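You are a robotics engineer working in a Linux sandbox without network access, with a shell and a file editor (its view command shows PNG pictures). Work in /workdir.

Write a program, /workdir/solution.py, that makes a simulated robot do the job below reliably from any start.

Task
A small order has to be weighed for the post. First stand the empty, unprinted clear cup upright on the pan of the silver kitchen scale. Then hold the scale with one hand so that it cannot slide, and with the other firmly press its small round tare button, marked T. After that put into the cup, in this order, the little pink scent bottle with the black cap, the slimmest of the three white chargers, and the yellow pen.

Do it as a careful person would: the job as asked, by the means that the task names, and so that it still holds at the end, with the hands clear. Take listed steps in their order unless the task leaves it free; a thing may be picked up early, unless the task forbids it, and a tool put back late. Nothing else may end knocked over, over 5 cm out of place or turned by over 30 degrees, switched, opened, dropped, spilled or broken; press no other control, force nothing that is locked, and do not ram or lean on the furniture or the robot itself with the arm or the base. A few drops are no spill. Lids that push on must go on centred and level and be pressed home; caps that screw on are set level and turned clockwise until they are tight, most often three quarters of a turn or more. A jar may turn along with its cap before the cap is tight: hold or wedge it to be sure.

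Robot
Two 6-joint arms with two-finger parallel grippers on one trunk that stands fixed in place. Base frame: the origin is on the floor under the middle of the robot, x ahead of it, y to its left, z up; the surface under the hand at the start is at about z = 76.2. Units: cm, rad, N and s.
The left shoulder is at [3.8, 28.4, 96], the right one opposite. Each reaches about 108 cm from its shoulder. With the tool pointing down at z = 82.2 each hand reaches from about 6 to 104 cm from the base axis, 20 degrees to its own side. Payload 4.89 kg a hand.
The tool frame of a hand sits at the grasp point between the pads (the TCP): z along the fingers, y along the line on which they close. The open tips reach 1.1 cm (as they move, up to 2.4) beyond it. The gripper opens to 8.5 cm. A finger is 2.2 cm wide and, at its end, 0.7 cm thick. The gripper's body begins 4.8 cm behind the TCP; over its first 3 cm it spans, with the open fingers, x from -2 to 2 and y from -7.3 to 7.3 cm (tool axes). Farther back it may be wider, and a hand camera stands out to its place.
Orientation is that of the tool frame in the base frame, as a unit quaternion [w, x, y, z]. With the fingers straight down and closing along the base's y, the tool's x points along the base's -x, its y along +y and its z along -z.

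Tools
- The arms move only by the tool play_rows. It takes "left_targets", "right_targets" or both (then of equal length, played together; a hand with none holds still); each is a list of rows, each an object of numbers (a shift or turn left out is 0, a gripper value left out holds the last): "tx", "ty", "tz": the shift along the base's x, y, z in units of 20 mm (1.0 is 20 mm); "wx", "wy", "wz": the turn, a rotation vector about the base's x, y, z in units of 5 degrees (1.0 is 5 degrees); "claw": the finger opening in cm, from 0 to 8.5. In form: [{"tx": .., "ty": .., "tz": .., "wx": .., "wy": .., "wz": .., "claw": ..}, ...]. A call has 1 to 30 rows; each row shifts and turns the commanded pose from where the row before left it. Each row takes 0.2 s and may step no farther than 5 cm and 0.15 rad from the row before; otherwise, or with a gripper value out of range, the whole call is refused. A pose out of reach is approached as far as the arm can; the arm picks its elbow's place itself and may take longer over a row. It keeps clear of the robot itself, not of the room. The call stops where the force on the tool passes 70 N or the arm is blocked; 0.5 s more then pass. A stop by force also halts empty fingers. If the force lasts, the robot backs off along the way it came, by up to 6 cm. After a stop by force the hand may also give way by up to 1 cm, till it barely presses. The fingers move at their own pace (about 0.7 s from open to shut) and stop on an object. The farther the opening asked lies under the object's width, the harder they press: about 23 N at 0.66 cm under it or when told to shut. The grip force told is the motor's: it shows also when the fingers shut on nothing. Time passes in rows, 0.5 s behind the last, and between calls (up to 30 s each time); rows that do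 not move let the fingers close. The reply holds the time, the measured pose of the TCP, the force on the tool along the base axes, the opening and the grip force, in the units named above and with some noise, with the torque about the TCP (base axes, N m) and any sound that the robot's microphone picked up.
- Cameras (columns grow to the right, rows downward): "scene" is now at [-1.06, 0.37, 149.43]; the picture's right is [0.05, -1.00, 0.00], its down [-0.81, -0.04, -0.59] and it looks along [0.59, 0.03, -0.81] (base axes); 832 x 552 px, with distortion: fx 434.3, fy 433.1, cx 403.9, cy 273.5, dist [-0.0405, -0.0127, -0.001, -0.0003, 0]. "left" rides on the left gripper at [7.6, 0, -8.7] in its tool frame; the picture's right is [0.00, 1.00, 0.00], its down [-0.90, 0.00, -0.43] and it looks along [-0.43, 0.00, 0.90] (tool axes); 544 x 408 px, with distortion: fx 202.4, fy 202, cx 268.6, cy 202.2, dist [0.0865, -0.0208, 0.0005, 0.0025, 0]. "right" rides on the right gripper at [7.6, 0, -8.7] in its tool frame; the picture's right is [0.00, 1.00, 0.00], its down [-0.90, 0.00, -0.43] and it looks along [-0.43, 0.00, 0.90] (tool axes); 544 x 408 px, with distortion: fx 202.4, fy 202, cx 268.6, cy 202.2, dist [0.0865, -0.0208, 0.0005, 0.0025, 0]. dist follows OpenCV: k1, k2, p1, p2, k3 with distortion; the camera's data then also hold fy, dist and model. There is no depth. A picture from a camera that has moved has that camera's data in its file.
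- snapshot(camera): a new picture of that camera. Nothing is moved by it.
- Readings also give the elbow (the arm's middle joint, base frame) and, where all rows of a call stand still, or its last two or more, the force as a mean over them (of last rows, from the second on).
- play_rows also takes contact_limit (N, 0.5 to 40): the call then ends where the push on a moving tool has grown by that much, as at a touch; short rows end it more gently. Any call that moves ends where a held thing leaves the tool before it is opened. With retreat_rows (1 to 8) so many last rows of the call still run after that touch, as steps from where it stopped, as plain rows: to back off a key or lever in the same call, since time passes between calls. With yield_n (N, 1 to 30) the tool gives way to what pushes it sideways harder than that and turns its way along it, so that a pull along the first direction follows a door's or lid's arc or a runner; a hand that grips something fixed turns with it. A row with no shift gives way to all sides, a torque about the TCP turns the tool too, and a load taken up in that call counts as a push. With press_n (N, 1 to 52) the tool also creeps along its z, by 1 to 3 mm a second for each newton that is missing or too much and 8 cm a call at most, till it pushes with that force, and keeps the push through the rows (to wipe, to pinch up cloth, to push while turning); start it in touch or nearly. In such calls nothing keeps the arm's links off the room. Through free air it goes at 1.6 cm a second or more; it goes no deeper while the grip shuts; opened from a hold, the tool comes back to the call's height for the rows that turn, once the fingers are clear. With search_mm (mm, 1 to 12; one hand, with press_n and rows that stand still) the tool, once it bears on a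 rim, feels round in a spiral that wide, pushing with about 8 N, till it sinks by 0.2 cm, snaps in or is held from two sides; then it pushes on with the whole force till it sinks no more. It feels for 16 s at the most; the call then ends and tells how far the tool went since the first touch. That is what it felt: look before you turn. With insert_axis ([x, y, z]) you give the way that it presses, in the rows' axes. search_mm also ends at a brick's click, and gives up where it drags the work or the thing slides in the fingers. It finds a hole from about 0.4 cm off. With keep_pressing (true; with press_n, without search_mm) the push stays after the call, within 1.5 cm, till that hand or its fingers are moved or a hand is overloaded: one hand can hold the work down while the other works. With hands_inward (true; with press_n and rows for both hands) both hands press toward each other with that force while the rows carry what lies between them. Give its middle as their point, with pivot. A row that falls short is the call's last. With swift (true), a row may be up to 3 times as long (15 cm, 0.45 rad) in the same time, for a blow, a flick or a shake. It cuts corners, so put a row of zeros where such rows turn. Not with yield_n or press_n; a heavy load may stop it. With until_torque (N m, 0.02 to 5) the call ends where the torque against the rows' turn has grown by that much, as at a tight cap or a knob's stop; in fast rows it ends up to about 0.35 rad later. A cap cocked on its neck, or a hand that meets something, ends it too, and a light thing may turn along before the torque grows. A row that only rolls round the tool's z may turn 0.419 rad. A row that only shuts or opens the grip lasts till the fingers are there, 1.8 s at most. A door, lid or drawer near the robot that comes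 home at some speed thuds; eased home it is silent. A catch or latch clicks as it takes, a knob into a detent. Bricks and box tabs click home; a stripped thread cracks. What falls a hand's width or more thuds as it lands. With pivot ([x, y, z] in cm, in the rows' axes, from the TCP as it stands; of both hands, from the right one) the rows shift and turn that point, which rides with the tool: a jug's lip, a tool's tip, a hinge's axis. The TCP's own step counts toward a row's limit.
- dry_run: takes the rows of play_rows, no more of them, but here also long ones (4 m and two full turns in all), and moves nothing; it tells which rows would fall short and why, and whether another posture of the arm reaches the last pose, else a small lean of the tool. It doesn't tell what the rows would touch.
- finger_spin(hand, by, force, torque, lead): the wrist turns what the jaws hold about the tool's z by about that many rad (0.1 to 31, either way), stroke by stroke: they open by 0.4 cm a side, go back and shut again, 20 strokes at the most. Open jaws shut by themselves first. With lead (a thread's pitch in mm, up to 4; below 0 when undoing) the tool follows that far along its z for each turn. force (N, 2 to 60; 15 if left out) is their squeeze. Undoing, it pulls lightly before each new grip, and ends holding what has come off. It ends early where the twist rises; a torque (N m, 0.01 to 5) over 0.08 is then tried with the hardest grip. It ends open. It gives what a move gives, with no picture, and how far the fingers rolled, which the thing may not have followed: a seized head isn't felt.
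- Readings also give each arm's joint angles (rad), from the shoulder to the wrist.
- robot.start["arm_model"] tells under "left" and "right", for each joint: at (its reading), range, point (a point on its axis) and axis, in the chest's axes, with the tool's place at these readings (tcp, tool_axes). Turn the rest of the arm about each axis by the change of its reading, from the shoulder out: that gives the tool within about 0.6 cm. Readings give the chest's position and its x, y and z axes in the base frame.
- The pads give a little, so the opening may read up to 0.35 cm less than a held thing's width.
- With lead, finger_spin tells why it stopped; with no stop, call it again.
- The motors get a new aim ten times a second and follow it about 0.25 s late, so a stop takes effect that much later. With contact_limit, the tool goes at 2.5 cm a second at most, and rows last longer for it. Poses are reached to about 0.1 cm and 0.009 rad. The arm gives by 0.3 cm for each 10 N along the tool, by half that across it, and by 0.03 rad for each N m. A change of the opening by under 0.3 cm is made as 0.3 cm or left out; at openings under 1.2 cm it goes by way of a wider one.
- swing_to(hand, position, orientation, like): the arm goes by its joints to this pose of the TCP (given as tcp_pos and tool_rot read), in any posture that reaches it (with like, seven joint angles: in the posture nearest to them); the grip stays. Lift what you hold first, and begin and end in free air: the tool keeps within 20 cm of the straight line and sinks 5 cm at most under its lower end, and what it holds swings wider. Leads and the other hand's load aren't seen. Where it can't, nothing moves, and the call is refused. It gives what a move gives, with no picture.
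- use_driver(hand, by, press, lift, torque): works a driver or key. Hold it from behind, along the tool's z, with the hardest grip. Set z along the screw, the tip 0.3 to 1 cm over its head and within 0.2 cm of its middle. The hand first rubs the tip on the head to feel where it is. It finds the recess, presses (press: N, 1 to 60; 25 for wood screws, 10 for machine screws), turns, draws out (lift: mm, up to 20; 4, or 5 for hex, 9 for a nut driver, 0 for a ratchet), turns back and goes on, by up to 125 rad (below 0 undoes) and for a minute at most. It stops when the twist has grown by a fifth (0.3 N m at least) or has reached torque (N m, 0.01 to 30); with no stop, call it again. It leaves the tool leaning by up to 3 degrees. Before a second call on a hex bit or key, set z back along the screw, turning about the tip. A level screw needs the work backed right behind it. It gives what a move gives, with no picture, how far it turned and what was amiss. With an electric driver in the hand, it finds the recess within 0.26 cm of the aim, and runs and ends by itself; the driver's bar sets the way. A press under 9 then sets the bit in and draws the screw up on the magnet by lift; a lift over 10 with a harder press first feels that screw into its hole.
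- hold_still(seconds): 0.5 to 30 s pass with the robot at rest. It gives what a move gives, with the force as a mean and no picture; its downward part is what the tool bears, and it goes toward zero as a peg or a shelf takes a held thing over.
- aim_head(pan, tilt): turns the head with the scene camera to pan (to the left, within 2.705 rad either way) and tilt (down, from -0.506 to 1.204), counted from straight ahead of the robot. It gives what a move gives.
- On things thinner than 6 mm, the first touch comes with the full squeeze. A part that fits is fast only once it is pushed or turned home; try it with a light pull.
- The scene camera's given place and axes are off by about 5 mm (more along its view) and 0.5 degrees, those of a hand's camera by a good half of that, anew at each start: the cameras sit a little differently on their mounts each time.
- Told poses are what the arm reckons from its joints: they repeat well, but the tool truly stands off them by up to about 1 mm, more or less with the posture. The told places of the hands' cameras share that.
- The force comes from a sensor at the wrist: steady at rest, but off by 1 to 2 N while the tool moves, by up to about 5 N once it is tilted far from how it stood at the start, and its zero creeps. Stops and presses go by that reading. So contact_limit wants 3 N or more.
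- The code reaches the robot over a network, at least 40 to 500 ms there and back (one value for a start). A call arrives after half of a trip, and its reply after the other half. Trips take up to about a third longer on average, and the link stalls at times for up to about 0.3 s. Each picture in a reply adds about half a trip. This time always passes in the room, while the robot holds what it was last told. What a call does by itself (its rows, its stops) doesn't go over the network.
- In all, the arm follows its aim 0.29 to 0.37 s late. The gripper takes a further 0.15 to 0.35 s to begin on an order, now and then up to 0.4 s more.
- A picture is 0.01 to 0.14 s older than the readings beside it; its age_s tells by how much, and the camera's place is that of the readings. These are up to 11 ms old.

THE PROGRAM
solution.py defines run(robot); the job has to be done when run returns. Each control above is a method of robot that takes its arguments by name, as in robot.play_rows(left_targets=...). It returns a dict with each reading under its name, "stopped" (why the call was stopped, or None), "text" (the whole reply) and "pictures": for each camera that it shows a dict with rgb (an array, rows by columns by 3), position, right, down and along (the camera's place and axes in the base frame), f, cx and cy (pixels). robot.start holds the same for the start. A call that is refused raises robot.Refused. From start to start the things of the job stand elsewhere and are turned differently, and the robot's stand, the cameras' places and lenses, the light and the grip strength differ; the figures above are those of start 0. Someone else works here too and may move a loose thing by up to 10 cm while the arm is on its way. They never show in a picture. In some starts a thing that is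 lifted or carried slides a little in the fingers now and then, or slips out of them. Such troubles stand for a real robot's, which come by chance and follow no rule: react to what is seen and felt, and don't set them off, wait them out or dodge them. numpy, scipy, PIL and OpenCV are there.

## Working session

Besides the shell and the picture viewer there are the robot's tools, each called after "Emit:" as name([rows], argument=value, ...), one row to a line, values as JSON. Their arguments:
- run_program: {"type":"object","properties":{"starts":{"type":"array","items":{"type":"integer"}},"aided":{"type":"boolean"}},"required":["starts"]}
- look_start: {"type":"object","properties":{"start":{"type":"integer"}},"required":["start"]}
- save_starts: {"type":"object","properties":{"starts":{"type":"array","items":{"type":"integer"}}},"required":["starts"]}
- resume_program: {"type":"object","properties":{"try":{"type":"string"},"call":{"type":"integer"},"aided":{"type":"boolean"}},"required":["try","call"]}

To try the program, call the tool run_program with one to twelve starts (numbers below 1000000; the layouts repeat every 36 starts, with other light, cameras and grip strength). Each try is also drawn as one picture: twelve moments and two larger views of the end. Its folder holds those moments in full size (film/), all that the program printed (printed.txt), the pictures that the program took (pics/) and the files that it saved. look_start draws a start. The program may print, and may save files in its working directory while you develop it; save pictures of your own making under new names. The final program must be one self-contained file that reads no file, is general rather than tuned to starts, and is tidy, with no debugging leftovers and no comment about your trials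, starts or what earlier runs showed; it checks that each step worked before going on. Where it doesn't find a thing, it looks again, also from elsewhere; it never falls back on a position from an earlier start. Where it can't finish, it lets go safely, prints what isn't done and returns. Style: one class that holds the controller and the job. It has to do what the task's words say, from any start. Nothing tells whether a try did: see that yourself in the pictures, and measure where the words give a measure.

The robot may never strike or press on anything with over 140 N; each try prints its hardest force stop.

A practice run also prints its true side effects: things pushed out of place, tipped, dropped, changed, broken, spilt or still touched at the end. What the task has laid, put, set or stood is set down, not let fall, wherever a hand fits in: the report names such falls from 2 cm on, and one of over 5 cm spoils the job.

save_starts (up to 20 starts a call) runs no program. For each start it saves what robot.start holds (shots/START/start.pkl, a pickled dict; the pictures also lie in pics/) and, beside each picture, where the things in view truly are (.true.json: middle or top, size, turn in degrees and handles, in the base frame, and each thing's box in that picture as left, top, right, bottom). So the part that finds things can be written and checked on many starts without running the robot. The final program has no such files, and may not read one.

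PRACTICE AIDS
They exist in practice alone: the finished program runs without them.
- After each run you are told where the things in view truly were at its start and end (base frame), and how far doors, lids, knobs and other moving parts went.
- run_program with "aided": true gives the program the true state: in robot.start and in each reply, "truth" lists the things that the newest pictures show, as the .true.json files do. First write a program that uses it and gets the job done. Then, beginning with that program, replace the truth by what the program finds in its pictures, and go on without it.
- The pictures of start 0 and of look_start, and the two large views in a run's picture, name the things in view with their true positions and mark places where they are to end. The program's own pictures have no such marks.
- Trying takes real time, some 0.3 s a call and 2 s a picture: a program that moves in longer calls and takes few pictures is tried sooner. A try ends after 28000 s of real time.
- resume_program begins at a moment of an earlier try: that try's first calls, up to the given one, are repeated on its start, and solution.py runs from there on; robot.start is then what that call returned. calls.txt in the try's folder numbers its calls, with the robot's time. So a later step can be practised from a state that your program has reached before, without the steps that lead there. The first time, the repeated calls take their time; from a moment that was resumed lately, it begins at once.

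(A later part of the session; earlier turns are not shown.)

```bash
cd /workdir && cat runs/013_start0/log.txt | cut -c1-220 | grep -v "snap " | head -260
```

```text
STEP look the table over
go r [48.0 -52.0 112.0] [0.0 0.0 -1.0] e0.08 F [-0.2 -0.8 -0.9] w 8.53 t 2.6 
go l [54.0 28.0 110.0] [0.17 0.0 -0.99] e0.08 F [-0.7 0.2 0.6] w 8.53 t 4.1 
go l [62.0 8.0 108.0] [0.13 0.17 -0.98] e0.06 F [1.1 0.4 -0.9] w 8.53 t 7.0 
go l [76.0 14.0 113.0] [0.38 0.27 -0.88] e0.07 F [1.8 0.2 -0.3] w 8.53 t 9.1 
go l [74.0 28.0 112.0] [0.42 0.0 -0.91] e0.08 F [0.8 0.3 -0.9] w 8.53 t 11.4 
go l [68.0 42.0 110.0] [0.17 -0.2 -0.97] e0.05 F [-0.6 0.4 -0.2] w 8.53 t 14.1 
go l [66.0 28.0 106.0] [0.0 0.01 -1.0] e0.10 F [-0.3 0.3 0.0] w 8.53 t 17.0 
mount left [-0.38 -0.06 0.21 0.14 -0.22 -0.18]
go l [48.0 52.0 112.0] [0.0 -0.01 -1.0] e0.13 F [-0.1 0.4 0.2] w 8.53 t 22.2 
go r [54.0 -28.0 110.0] [0.17 0.0 -0.99] e0.02 F [0.5 -0.4 -1.3] w 8.53 t 24.5 
go r [62.0 -8.0 108.0] [0.12 -0.17 -0.98] e0.07 F [-0.2 -0.9 -0.3] w 8.53 t 27.4 
go r [76.0 -14.0 113.0] [0.38 -0.27 -0.88] e0.07 F [0.1 -0.8 -0.7] w 8.53 t 29.4 
go r [74.0 -28.0 112.0] [0.43 -0.0 -0.9] e0.08 F [-0.4 -0.7 -0.6] w 8.53 t 31.6 
go r [68.0 -42.0 110.0] [0.17 0.2 -0.96] e0.07 F [0.4 -1.6 -0.5] w 8.53 t 34.4 
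go r [66.0 -28.0 106.0] [0.01 -0.0 -1.0] e0.09 F [0.3 -0.8 -0.2] w 8.53 t 37.4 
mount right [-0.06 0.18 -0.13 -0.04 0.35 0.14]
STEP stand the cup on the scale
go r [48.0 -52.0 112.0] [0.0 0.01 -1.0] e0.09 F [-0.4 -0.9 -0.1] w 8.53 t 42.3 
DETECT scale 1 0.97 [29.45 -10.39 78.0] [-0.99 0.16 0.0] | 0.60 [33.19 33.9 78.0] [1.0 -0.01 0.0] | 0.54 [65.54 22.85 78.0] [0.0 1.0 0.0]
go r [32.14 -11.81 105.0] [0.0 -0.01 -1.0] e0.09 F [0.0 -1.2 0.2] w 8.53 t 46.6 
go r [27.32 -8.23 105.0] [0.0 0.0 -1.0] e0.06 F [0.3 -0.9 -1.4] w 8.53 t 48.1 
go r [26.75 -14.03 105.0] [-0.01 0.01 -1.0] e0.07 F [-0.3 0.3 -0.1] w 8.53 t 49.6 
DETECT scale 3 0.81 [29.58 -10.3 78.0] [-0.99 0.16 0.0] | 0.30 [16.21 -18.66 78.0] [0.59 0.81 0.0]
go r [48.0 -52.0 112.0] [0.0 -0.0 -1.0] e0.12 F [0.0 -0.2 -1.0] w 8.53 t 57.5 
DETECT clear cup 1 0.65 [41.89 -31.22 89.55]  | 0.33 [69.51 16.63 89.55]  | 0.29 [55.74 -70.77 91.35] 
go r [45.4 -33.3 105.0] [-0.0 -0.0 -1.0] e0.07 F [0.1 -0.7 -0.5] w 8.53 t 62.5 
go r [43.68 -27.55 105.0] [-0.0 -0.0 -1.0] e0.03 F [-0.1 -1.1 0.3] w 8.53 t 64.0 
go r [39.75 -31.86 105.0] [0.01 0.01 -1.0] e0.04 F [-0.2 -1.0 -1.1] w 8.53 t 65.5 
DETECT clear cup 3 0.84 [41.66 -31.09 89.72]  | 0.15 [51.46 -20.14 89.11]  | 0.14 [31.22 -30.72 89.56] 
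go r [42.93 -35.83 105.0] [-0.03 0.1 -0.99] e0.03 F [-0.2 -0.6 -1.1] w 4.0 t 70.8 
go r [42.93 -35.83 94.72] [-0.03 0.1 -0.99] e0.09 F [0.6 -0.5 -0.9] w 3.97 t 72.5 
TRACK clear cup 0.03 0.77 [41.69 -31.11 89.72]
go r [42.96 -35.84 93.22] [-0.03 0.11 -0.99] e0.08 F [1.0 -0.8 -0.2] w 3.97 t 73.9 
go r [42.96 -35.84 88.72] [-0.03 0.11 -0.99] e0.04 F [0.2 -0.5 -0.1] w 3.97 t 76.5 
TRACK clear cup 0.14 0.66 [41.82 -31.13 89.72]
grip right 0 0.28 17.8 [0.4, -0.6, 0.7]
go r [42.92 -35.88 95.24] [-0.03 0.11 -0.99] e0.05 F [-0.3 -0.6 -0.6] w 0.28 t 80.7 
go r [33.74 -26.34 95.24] [-0.03 0.11 -0.99] e0.05 F [0.0 -1.0 0.4] w 0.28 t 82.5 
go r [30.56 -16.81 95.24] [-0.03 0.11 -0.99] e0.06 F [-0.1 -1.2 -0.2] w 0.28 t 84.2 
DETECT scale 1 0.77 [29.63 -10.28 78.0] [-0.99 0.16 0.0] | 0.35 [22.93 -10.14 78.0] [-0.98 -0.21 -0.0] | 0.33 [24.89 -15.57 78.0] [-0.33 0.94 0.0]
TRACK scale 0.09 0.77 [29.62 -10.28 78.0]
go r [30.6 -16.79 92.85] [-0.03 0.11 -0.99] e0.09 F [0.2 0.2 -0.7] w 0.28 t 86.0 
go r [30.6 -16.79 89.65] [-0.03 0.11 -0.99] e0.92 F [-0.5 -0.5 0.8] w 0.28 t 88.2 touch
grip right 2.88 2.88 0.1 [-0.6, -0.4, -0.1]
go r [30.62 -16.8 97.56] [-0.03 0.11 -0.99] e0.07 F [0.2 -0.6 0.0] w 2.88 t 92.0 
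go r [30.58 -16.82 105.0] [-0.03 0.11 -0.99] e0.07 F [0.0 0.1 -0.8] w 2.88 t 93.5 
go r [33.47 -3.48 105.0] [0.01 0.02 -1.0] e0.14 F [0.1 -0.8 0.0] w 8.53 t 95.8 
go r [28.38 -0.31 105.0] [0.01 0.02 -1.0] e0.08 F [-0.7 -1.0 0.3] w 8.53 t 97.2 
go r [28.28 -6.14 105.0] [0.01 0.02 -1.0] e0.01 F [-0.1 0.7 -0.3] w 8.53 t 98.8 
DETECT scale 3 0.73 [29.61 -10.26 78.0] [-0.99 0.16 0.0] | 0.46 [11.83 -1.8 78.0] [-1.0 0.01 -0.0] | 0.42 [11.96 15.61 78.0] [1.0 -0.01 0.0]
DETECT clear cup 3 0.44 [29.29 -12.03 91.63]  | 0.09 [27.93 -8.13 91.42]  | 0.09 [24.02 -4.68 91.3] 
STEP tare the scale
go r [33.42 -3.45 105.0] [0.01 0.02 -1.0] e0.04 F [-0.3 -0.5 -0.6] w 8.53 t 105.2 
go r [28.32 -0.29 105.0] [0.01 0.02 -1.0] e0.05 F [0.2 -0.6 -0.6] w 8.53 t 106.7 
go r [28.24 -6.12 105.0] [0.01 0.03 -1.0] e0.06 F [0.1 -0.9 -0.3] w 8.53 t 108.2 
DETECT scale 3 0.73 [29.62 -10.26 78.0] [-0.99 0.16 0.0] | 0.46 [11.81 -1.58 78.0] [-1.0 0.01 -0.0] | 0.42 [11.96 15.85 78.0] [1.0 -0.01 0.0]
DETECT clear cup 3 0.45 [29.36 -12.06 91.49]  | 0.09 [26.72 -7.16 89.82]  | 0.08 [24.03 -11.0 91.35] 
go r [48.0 -52.0 112.0] [0.0 0.0 -1.0] e0.05 F [-1.1 -0.5 -1.0] w 8.53 t 116.1 
go r [37.32 -2.67 97.99] [-0.42 -0.0 -0.91] e0.21 F [1.2 -1.1 -0.3] w 0.0 t 122.4 
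go r [37.32 -2.67 88.6] [-0.42 0.0 -0.91] e0.06 F [0.8 -0.1 -0.3] w 0.0 t 124.3 
DETECT scale 1 0.79 [29.52 -10.24 78.0] [-0.99 0.16 -0.0] | 0.67 [26.67 -12.24 78.0] [-0.16 -0.99 -0.0] | 0.24 [30.87 -4.28 78.0] [-0.99 -0.16 -0.0]
TRACK scale 0.11 0.79 [29.52 -10.24 78.0]
go r [37.23 -2.65 82.1] [-0.42 0.0 -0.91] e0.04 F [0.5 -0.7 -0.2] w 0.0 t 126.5 
go r [37.23 -2.65 79.6] [-0.42 0.0 -0.91] e0.99 F [0.6 -0.7 1.0] w 0.0 t 128.5 touch
go l [25.38 -0.34 97.99] [0.29 -0.49 -0.82] e0.09 F [-1.3 0.8 -0.5] w 0.0 t 134.8 
go l [25.29 -0.31 88.84] [0.29 -0.49 -0.82] e0.06 F [-1.6 0.8 0.5] w 0.0 t 136.7 
DETECT scale 1 0.81 [29.59 -10.4 78.0] [-0.99 0.17 0.0] | 0.35 [20.36 -10.25 78.0] [-0.25 -0.97 -0.0]
TRACK scale 0.31 0.81 [29.59 -10.4 78.0]
go l [25.49 -0.42 82.34] [0.29 -0.49 -0.82] e0.04 F [-1.2 1.2 -0.3] w 0.0 t 138.9 
go l [25.49 -0.42 79.84] [0.29 -0.49 -0.82] e0.82 F [-0.6 0.7 2.4] w 0.0 t 141.1 touch
go l [25.51 -0.39 97.99] [0.29 -0.49 -0.82] e0.82 F [-1.4 1.3 -0.8] w 0.0 t 145.6 
go l [48.0 52.0 112.0] [-0.0 -0.0 -1.0] e0.09 F [-1.0 0.7 0.5] w 0.0 t 149.5 
go r [37.25 -2.63 97.99] [-0.42 0.0 -0.91] e0.44 F [1.4 -0.8 -0.2] w 0.0 t 151.5 
go r [48.0 -52.0 112.0] [0.0 0.0 -1.0] e0.12 F [0.0 -0.1 -0.4] w 0.0 t 157.8 
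go r [33.52 -3.59 105.0] [0.02 0.02 -1.0] e0.07 F [-0.2 -0.6 -0.6] w 8.53 t 161.3 
go r [28.43 -0.42 105.0] [0.01 0.02 -1.0] e0.06 F [-0.4 -1.0 -1.0] w 8.53 t 162.8 
go r [28.33 -6.25 105.0] [0.01 0.02 -1.0] e0.03 F [0.5 -0.8 -1.6] w 8.53 t 164.3 
DETECT scale 3 0.73 [29.61 -10.25 78.0] [-0.99 0.16 0.0] | 0.50 [30.35 -5.78 78.0] [-0.99 0.16 0.0] | 0.42 [11.95 13.88 78.0] [1.0 -0.01 0.0]
DETECT clear cup 3 0.45 [29.32 -12.05 91.56]  | 0.09 [28.28 -8.03 91.44]  | 0.08 [23.75 -5.35 89.66] 
DISPLAY max 0.16 width 2.1 diff 
STEP put the pink scent bottle into the cup
go r [48.0 -52.0 112.0] [-0.0 0.01 -1.0] e0.09 F [-0.7 -1.1 0.2] w 8.53 t 171.8 
      TRUTH plain clear cup [41.7 -31.1 82.9] -> [29.3 -12.1 84.7] 121.0 0
DETECT pink scent bottle 12 0.70 [83.46 37.29 79.27] [-0.02 -0.03 1.0] | 0.35 [63.16 25.77 79.55] [0.0 0.23 0.97] | 0.32 [60.18 27.02 79.94] [0.77 -0.64 -0.05] | 0.26 [64.21 28.39 79.39] [-0.35 -0.94 0.04]
go l [74.6 34.82 105.0] [0.34 -0.02 -0.94] e0.04 F [0.0 1.2 0.0] w 8.53 t 180.1 
go l [74.97 40.81 105.0] [0.34 -0.02 -0.94] e0.04 F [-0.3 1.1 -0.6] w 8.53 t 181.6 
go l [69.79 38.12 105.0] [0.33 -0.02 -0.94] e0.11 F [0.3 0.6 -1.2] w 8.53 t 183.1 
DETECT pink scent bottle 3 0.79 [83.56 37.27 79.13] [-0.04 -0.02 1.0]
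RELEASE pink scent bottle [0.6 -1.03 -1.71] z [0.25 -0.43 -0.87] spot [0.75 -1.3] fall 2.86
GRASP pink scent bottle 0.79 [83.56 37.27 79.13] [-0.04 -0.02 1.0] -> [83.22 38.08 84.46] z [0.12 -0.55 -0.83] y [0.99 0.15 0.04] w 2.5 cost 0.52
go l [82.78 37.86 105.0] [0.12 -0.55 -0.83] e0.18 F [-2.5 1.3 -0.2] w 4.4 t 192.8 
go l [82.78 37.86 96.45] [0.12 -0.55 -0.82] e0.10 F [-1.2 1.1 0.6] w 4.4 t 194.2 
go l [83.06 38.0 88.96] [0.12 -0.55 -0.82] e0.10 F [-1.6 1.3 0.3] w 4.4 t 196.1 
HOVER 0.68 [83.47 37.25 79.21]
go l [83.0 38.0 87.96] [0.12 -0.55 -0.82] e0.04 F [-1.3 2.0 -0.1] w 4.4 t 197.8 
go l [83.13 38.07 84.46] [0.12 -0.55 -0.82] e0.07 F [-2.3 1.2 0.9] w 4.4 t 200.0 
grip left 0 2.57 23.0 [-2.3, 1.1, 1.2]
go l [83.03 38.03 88.45] [0.12 -0.55 -0.83] e0.07 F [-1.4 1.6 -0.6] w 2.57 t 203.3 
RELEASE pink scent bottle [0.66 -0.96 -1.5] z [0.25 -0.43 -0.87] spot [0.75 -1.3] fall 3.17
go l [82.97 38.06 109.04] [0.12 -0.55 -0.83] e0.05 F [-2.0 1.4 -0.6] w 2.57 t 205.9 
go l [71.48 9.53 109.04] [0.12 -0.55 -0.83] e0.04 F [-2.2 1.7 -0.4] w 2.57 t 209.0 
go l [29.99 -13.01 102.84] [0.25 -0.43 -0.86] e0.03 F [-0.8 0.9 -1.3] w 2.57 t 213.0 
go l [29.99 -13.01 102.84] [0.25 -0.43 -0.87] e0.05 F [-0.8 1.6 -1.0] w 2.57 t 214.1 
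TRACK clear cup 0.11 0.69 [29.24 -11.98 91.56]
go l [29.9 -12.94 102.84] [0.25 -0.43 -0.87] e0.09 F [-0.8 1.2 -1.0] w 2.57 t 215.6 
go l [29.9 -12.94 90.06] [0.25 -0.43 -0.87] e0.13 F [-0.6 1.7 -0.3] w 2.57 t 221.5 
grip left 3.37 3.35 0.2 [-0.9, 0.8, 0.8]
go l [30.0 -12.98 96.12] [0.25 -0.43 -0.87] e0.07 F [-1.6 1.4 -0.1] w 3.35 t 225.0 
go l [29.99 -12.96 105.0] [0.25 -0.43 -0.87] e0.09 F [-1.7 1.9 -0.9] w 3.35 t 226.7 
go l [48.0 52.0 112.0] [0.0 -0.0 -1.0] e0.08 F [-0.6 1.4 -0.7] w 8.53 t 230.9 
go r [33.43 -3.44 105.0] [0.02 0.01 -1.0] e0.14 F [0.3 -0.6 0.2] w 8.53 t 234.4 
go r [28.33 -0.28 105.0] [0.02 0.02 -1.0] e0.08 F [-0.1 -1.1 -1.1] w 8.53 t 235.9 
go r [28.25 -6.11 105.0] [0.01 0.02 -1.0] e0.04 F [-0.4 -1.1 -0.5] w 8.53 t 237.5 
DETECT scale 3 0.73 [29.62 -10.22 78.0] [-0.99 0.16 0.0] | 0.46 [11.83 -3.12 78.0] [-1.0 0.01 -0.0] | 0.42 [11.96 15.82 78.0] [1.0 -0.01 0.0]
DETECT clear cup 3 0.44 [29.26 -12.47 91.59]  | 0.09 [28.26 -8.52 91.39]  | 0.09 [24.06 -10.65 91.36] 
DISPLAY max 0.16 width 2.05 diff 0.61
DETECT pink scent bottle 3 0.64 [28.92 -13.91 81.21] [-0.3 -0.13 0.94]
STEP put the slim white charger into the cup
go r [48.0 -52.0 112.0] [0.0 0.0 -1.0] e0.06 F [0.3 -0.9 -0.6] w 8.53 t 247.5 
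      TRUTH plain clear cup [29.3 -12.1 84.7] -> [29.2 -12.5 84.7] 122.0 0
      TRUTH pink scent bottle [83.4 37.2 79.2] -> [29.2 -13.5 81.6] -60.0 27
DETECT slim white charger 15 0.78 [60.48 29.16 79.57] [-1.0 -0.01 0.06] | 0.72 [93.09 66.55 82.6] [0.07 -0.99 -0.09] | 0.70 [92.21 64.14 83.47] [-0.19 0.98 0.0] | 0.57 [89.02 56.37 78.68] [0.26 0.97 -0.0] | 0.41 [59.29 1
go l [57.68 26.74 105.0] [0.1 -0.02 -0.99] e0.08 F [-0.7 1.2 0.3] w 8.53 t 261.2 
go l [59.05 32.58 105.0] [0.12 -0.03 -0.99] e0.09 F [-1.0 1.0 0.1] w 8.53 t 262.7 
go l [53.5 30.81 105.0] [0.12 -0.03 -0.99] e0.10 F [-0.6 1.6 -0.1] w 8.53 t 264.2 
DETECT slim white charger 3 0.85 [60.49 29.1 79.57] [-1.0 0.01 -0.01] | 0.68 [59.43 19.56 80.56] [0.14 0.99 -0.1] | 0.40 [65.04 27.08 85.84] [0.83 0.55 -0.0]
RELEASE slim white charger [-0.75 1.3 1.9] z [-0.0 -0.0 -1.0] spot [-0.75 1.3] fall 12.23
GRASP slim white charger 0.85 [60.49 29.1 79.57] [-1.0 0.01 -0.01] -> [59.69 29.11 80.86] z [0.0 0.0 -1.0] y [-1.0 0.01 0.0] w 6.0 cost 2.58
go l [59.69 29.11 105.0] [0.0 -0.0 -1.0] e0.07 F [-1.6 1.0 0.4] w 7.13 t 275.6 
go l [59.69 29.11 92.86] [0.0 -0.0 -1.0] e0.07 F [-1.4 1.1 0.1] w 7.13 t 277.5 
go l [59.69 29.11 85.36] [0.0 -0.0 -1.0] e0.11 F [-1.2 0.5 0.2] w 7.13 t 279.5 
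HOVER 0.81 [60.49 29.11 79.59]
go l [59.69 29.12 84.36] [0.0 -0.0 -1.0] e0.06 F [-1.3 1.0 0.1] w 7.13 t 281.1 
go l [59.69 29.12 80.86] [0.0 -0.0 -1.0] e0.04 F [-1.7 1.3 0.2] w 7.13 t 283.4 
grip left 0 6.01 22.7 [-1.1, 1.0, 0.2]
go l [59.67 29.12 84.83] [0.0 -0.0 -1.0] e0.04 F [-1.6 -0.1 -0.7] w 6.01 t 287.4 
RELEASE slim white charger [-0.73 1.31 1.92] z [-0.0 -0.0 -1.0] spot [-0.75 1.3] fall 12.33
go l [59.71 29.14 88.95] [0.0 -0.0 -1.0] e0.05 F [-2.1 0.2 -0.6] w 6.01 t 289.1 
go l [47.12 23.99 97.13] [0.0 -0.0 -1.0] e0.05 F [-0.9 1.1 -0.5] w 6.01 t 291.2 
go l [28.52 -11.16 97.13] [0.01 0.0 -1.0] e0.14 F [-1.4 1.5 -0.4] w 6.01 t 296.4 
go l [28.52 -11.16 97.13] [-0.0 -0.0 -1.0] e0.05 F [-1.0 0.7 -0.2] w 6.01 t 297.5 
TRACK clear cup 0.16 0.59 [29.19 -12.32 91.59]
go l [28.46 -11.01 97.13] [-0.0 -0.0 -1.0] e0.03 F [-1.0 0.3 0.5] w 6.01 t 298.9 
go l [28.46 -11.01 93.51] [-0.0 -0.0 -1.0] e0.06 F [-1.2 1.0 0.8] w 6.01 t 301.3 
grip left 6.81 6.79 0.1 [-0.9, 0.9, 1.4]
go l [28.46 -11.05 99.48] [-0.0 -0.0 -1.0] e0.04 F [-0.9 1.3 -0.2] w 6.79 t 304.8 
go l [28.43 -11.04 105.0] [-0.0 -0.0 -1.0] e0.01 F [-0.4 1.1 0.1] w 6.79 t 306.0 
go l [48.0 52.0 112.0] [-0.01 -0.0 -1.0] e0.06 F [-0.7 1.1 0.3] w 8.53 t 310.3 
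go r [33.42 -3.42 105.0] [0.01 0.01 -1.0] e0.05 F [-1.0 -0.6 -1.4] w 8.53 t 313.7 
go r [28.32 -0.26 105.0] [0.01 0.03 -1.0] e0.06 F [-0.6 -1.5 -0.3] w 8.53 t 315.2 
go r [28.24 -6.09 105.0] [0.01 0.03 -1.0] e0.07 F [-0.6 -0.7 -0.7] w 8.53 t 316.8 
DETECT scale 3 0.74 [29.63 -10.25 78.0] [-0.99 0.16 0.0] | 0.46 [11.82 -2.93 78.0] [-1.0 0.01 -0.0] | 0.42 [11.97 15.7 78.0] [1.0 -0.01 0.0]
DETECT clear cup 3 0.41 [29.08 -12.19 91.44]  | 0.11 [26.43 -16.1 89.62]  | 0.10 [25.24 -6.88 89.88] 
DISPLAY max 0.18 width 3.8 diff 0.2
DETECT slim white charger 3 0.50 [23.79 -0.79 77.84] [-0.37 -0.93 -0.01] | 0.46 [32.45 -1.2 78.3] [0.99 -0.14 -0.0] | 0.44 [27.17 0.2 77.76] [-0.95 0.3 0.01]
STEP put the yellow pen into the cup
go r [48.0 -52.0 112.0] [-0.01 0.0 -1.0] e0.11 F [0.3 0.3 -0.8] w 8.53 t 328.7 
      TRUTH pink scent bottle [29.2 -13.5 81.6] -> [30.1 -14.0 81.4] -76.0 0
      TRUTH slim white charger [59.7 29.1 79.6] -> [29.1 -11.6 79.4] 12.0 0
DETECT yellow pen 18 0.49 [92.32 28.78 91.49] [0.94 -0.14 -0.32] | 0.47 [80.22 3.29 77.83] [-0.8 0.33 0.51] | 0.27 [87.45 -10.75 84.44] [0.22 -0.97 -0.1] | 0.25 [90.56 -3.84 84.38] [-0.72 0.16 0.68]
go l [88.99 26.26 105.0] [0.42 -0.07 -0.91] e0.16 F [0.3 2.0 -1.5] w 8.53 t 338.2 
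go l [89.9 32.19 105.0] [0.43 -0.07 -0.9] e0.13 F [-0.1 1.6 0.2] w 8.53 t 339.7 
go l [84.5 29.98 105.0] [0.42 -0.06 -0.9] e0.09 F [0.3 1.5 -1.6] w 8.53 t 341.2 
DETECT yellow pen 3 0.85 [93.03 28.97 89.57] [0.13 -0.19 0.97]
RELEASE yellow pen [2.0 0.87 1.56] z [0.35 -0.35 -0.87] spot [1.82 1.05] fall 0.0
GRASP yellow pen 0.85 [93.03 28.97 89.57] [0.13 -0.19 0.97] -> [92.36 28.26 90.89] z [0.4 0.43 -0.81] y [-0.46 0.86 0.23] w 1.1 cost 0.39
go l [93.92 25.96 105.0] [0.4 0.43 -0.81] e0.17 F [1.1 1.5 -0.9] w 3.04 t 349.4 
go l [93.92 25.96 102.56] [0.4 0.43 -0.81] e0.09 F [1.0 1.2 -1.0] w 3.04 t 350.4 
go l [92.94 27.4 95.27] [0.4 0.43 -0.81] e0.06 F [2.0 0.5 -0.4] w 3.04 t 352.3 
HOVER 0.7 [93.14 28.96 89.47]
go l [92.92 27.57 94.29] [0.4 0.43 -0.81] e0.03 F [1.6 0.5 -0.7] w 3.04 t 353.8 
go l [92.46 28.24 90.89] [0.4 0.43 -0.81] e0.06 F [1.6 1.0 -0.1] w 3.04 t 356.1 
grip left 0 1.08 23.5 [1.5, 0.9, 0.0]
go l [94.11 25.8 103.53] [0.4 0.43 -0.81] e0.02 F [1.6 1.0 -1.5] w 1.08 t 360.9 
RELEASE yellow pen [2.07 0.98 1.64] z [0.35 -0.35 -0.87] spot [1.82 1.05] fall 0.0
go l [94.13 25.79 107.02] [0.4 0.43 -0.81] e0.03 F [2.2 1.1 -0.9] w 1.08 t 362.5 
go l [74.64 7.29 109.03] [0.4 0.43 -0.81] e0.04 F [1.8 1.3 0.0] w 1.08 t 365.1 
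go l [31.15 -11.21 109.03] [0.36 -0.35 -0.87] e0.07 F [-0.7 1.6 -0.1] w 1.08 t 369.2 
go l [31.15 -11.21 109.03] [0.35 -0.36 -0.87] e0.07 F [-1.0 1.6 -0.6] w 1.08 t 370.3 
TRACK clear cup 0.13 0.69 [28.95 -12.17 91.44]
go l [31.03 -11.19 109.03] [0.35 -0.36 -0.87] e0.04 F [-0.3 2.5 -1.5] w 1.08 t 371.8 
go l [31.03 -11.19 92.88] [0.35 -0.36 -0.87] e0.04 F [-1.4 1.3 1.2] w 1.08 t 379.1 
grip left 1.88 1.89 0.1 [-1.3, 1.4, -0.3]
go l [31.03 -11.19 101.75] [0.35 -0.36 -0.87] e0.02 F [-0.5 1.2 -1.0] w 1.89 t 383.0 
go l [31.02 -11.17 105.0] [0.35 -0.36 -0.87] e0.05 F [-1.2 1.7 -1.2] w 1.89 t 384.2 
go l [48.0 52.0 112.0] [0.0 -0.0 -1.0] e0.04 F [-0.8 1.2 0.3] w 8.53 t 388.5 
go r [33.43 -3.44 105.0] [0.02 0.02 -1.0] e0.04 F [-0.5 -0.8 -0.5] w 8.53 t 391.9 
go r [28.33 -0.28 105.0] [0.02 0.02 -1.0] e0.04 F [-0.3 -0.9 -0.4] w 8.53 t 393.4 
go r [28.25 -6.11 105.0] [0.0 0.02 -1.0] e0.04 F [-0.7 -0.2 -0.5] w 8.53 t 394.9 
DETECT scale 3 0.72 [29.61 -10.26 78.0] [-0.99 0.16 0.0] | 0.51 [30.32 -5.8 78.0] [0.99 -0.16 -0.0] | 0.42 [11.94 14.71 78.0] [1.0 0.0 0.0]
DETECT clear cup 3 0.36 [29.07 -12.22 91.44]  | 0.11 [26.39 -16.11 89.58]  | 0.10 [27.91 -8.12 91.61] 
DISPLAY max 0.16 width 4.0 diff 0.21
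DETECT yellow pen 3 0.77 [31.99 -14.62 90.85] [0.07 -0.28 0.96] | 0.26 [34.79 -15.3 80.29] [0.01 -0.4 0.92]
STEP draw the hands back
go r [48.0 -52.0 112.0] [-0.0 0.0 -1.0] e0.05 F [-0.4 -1.2 -0.5] w 8.53 t 404.4 
END t 404.4 cpu 96.01
```

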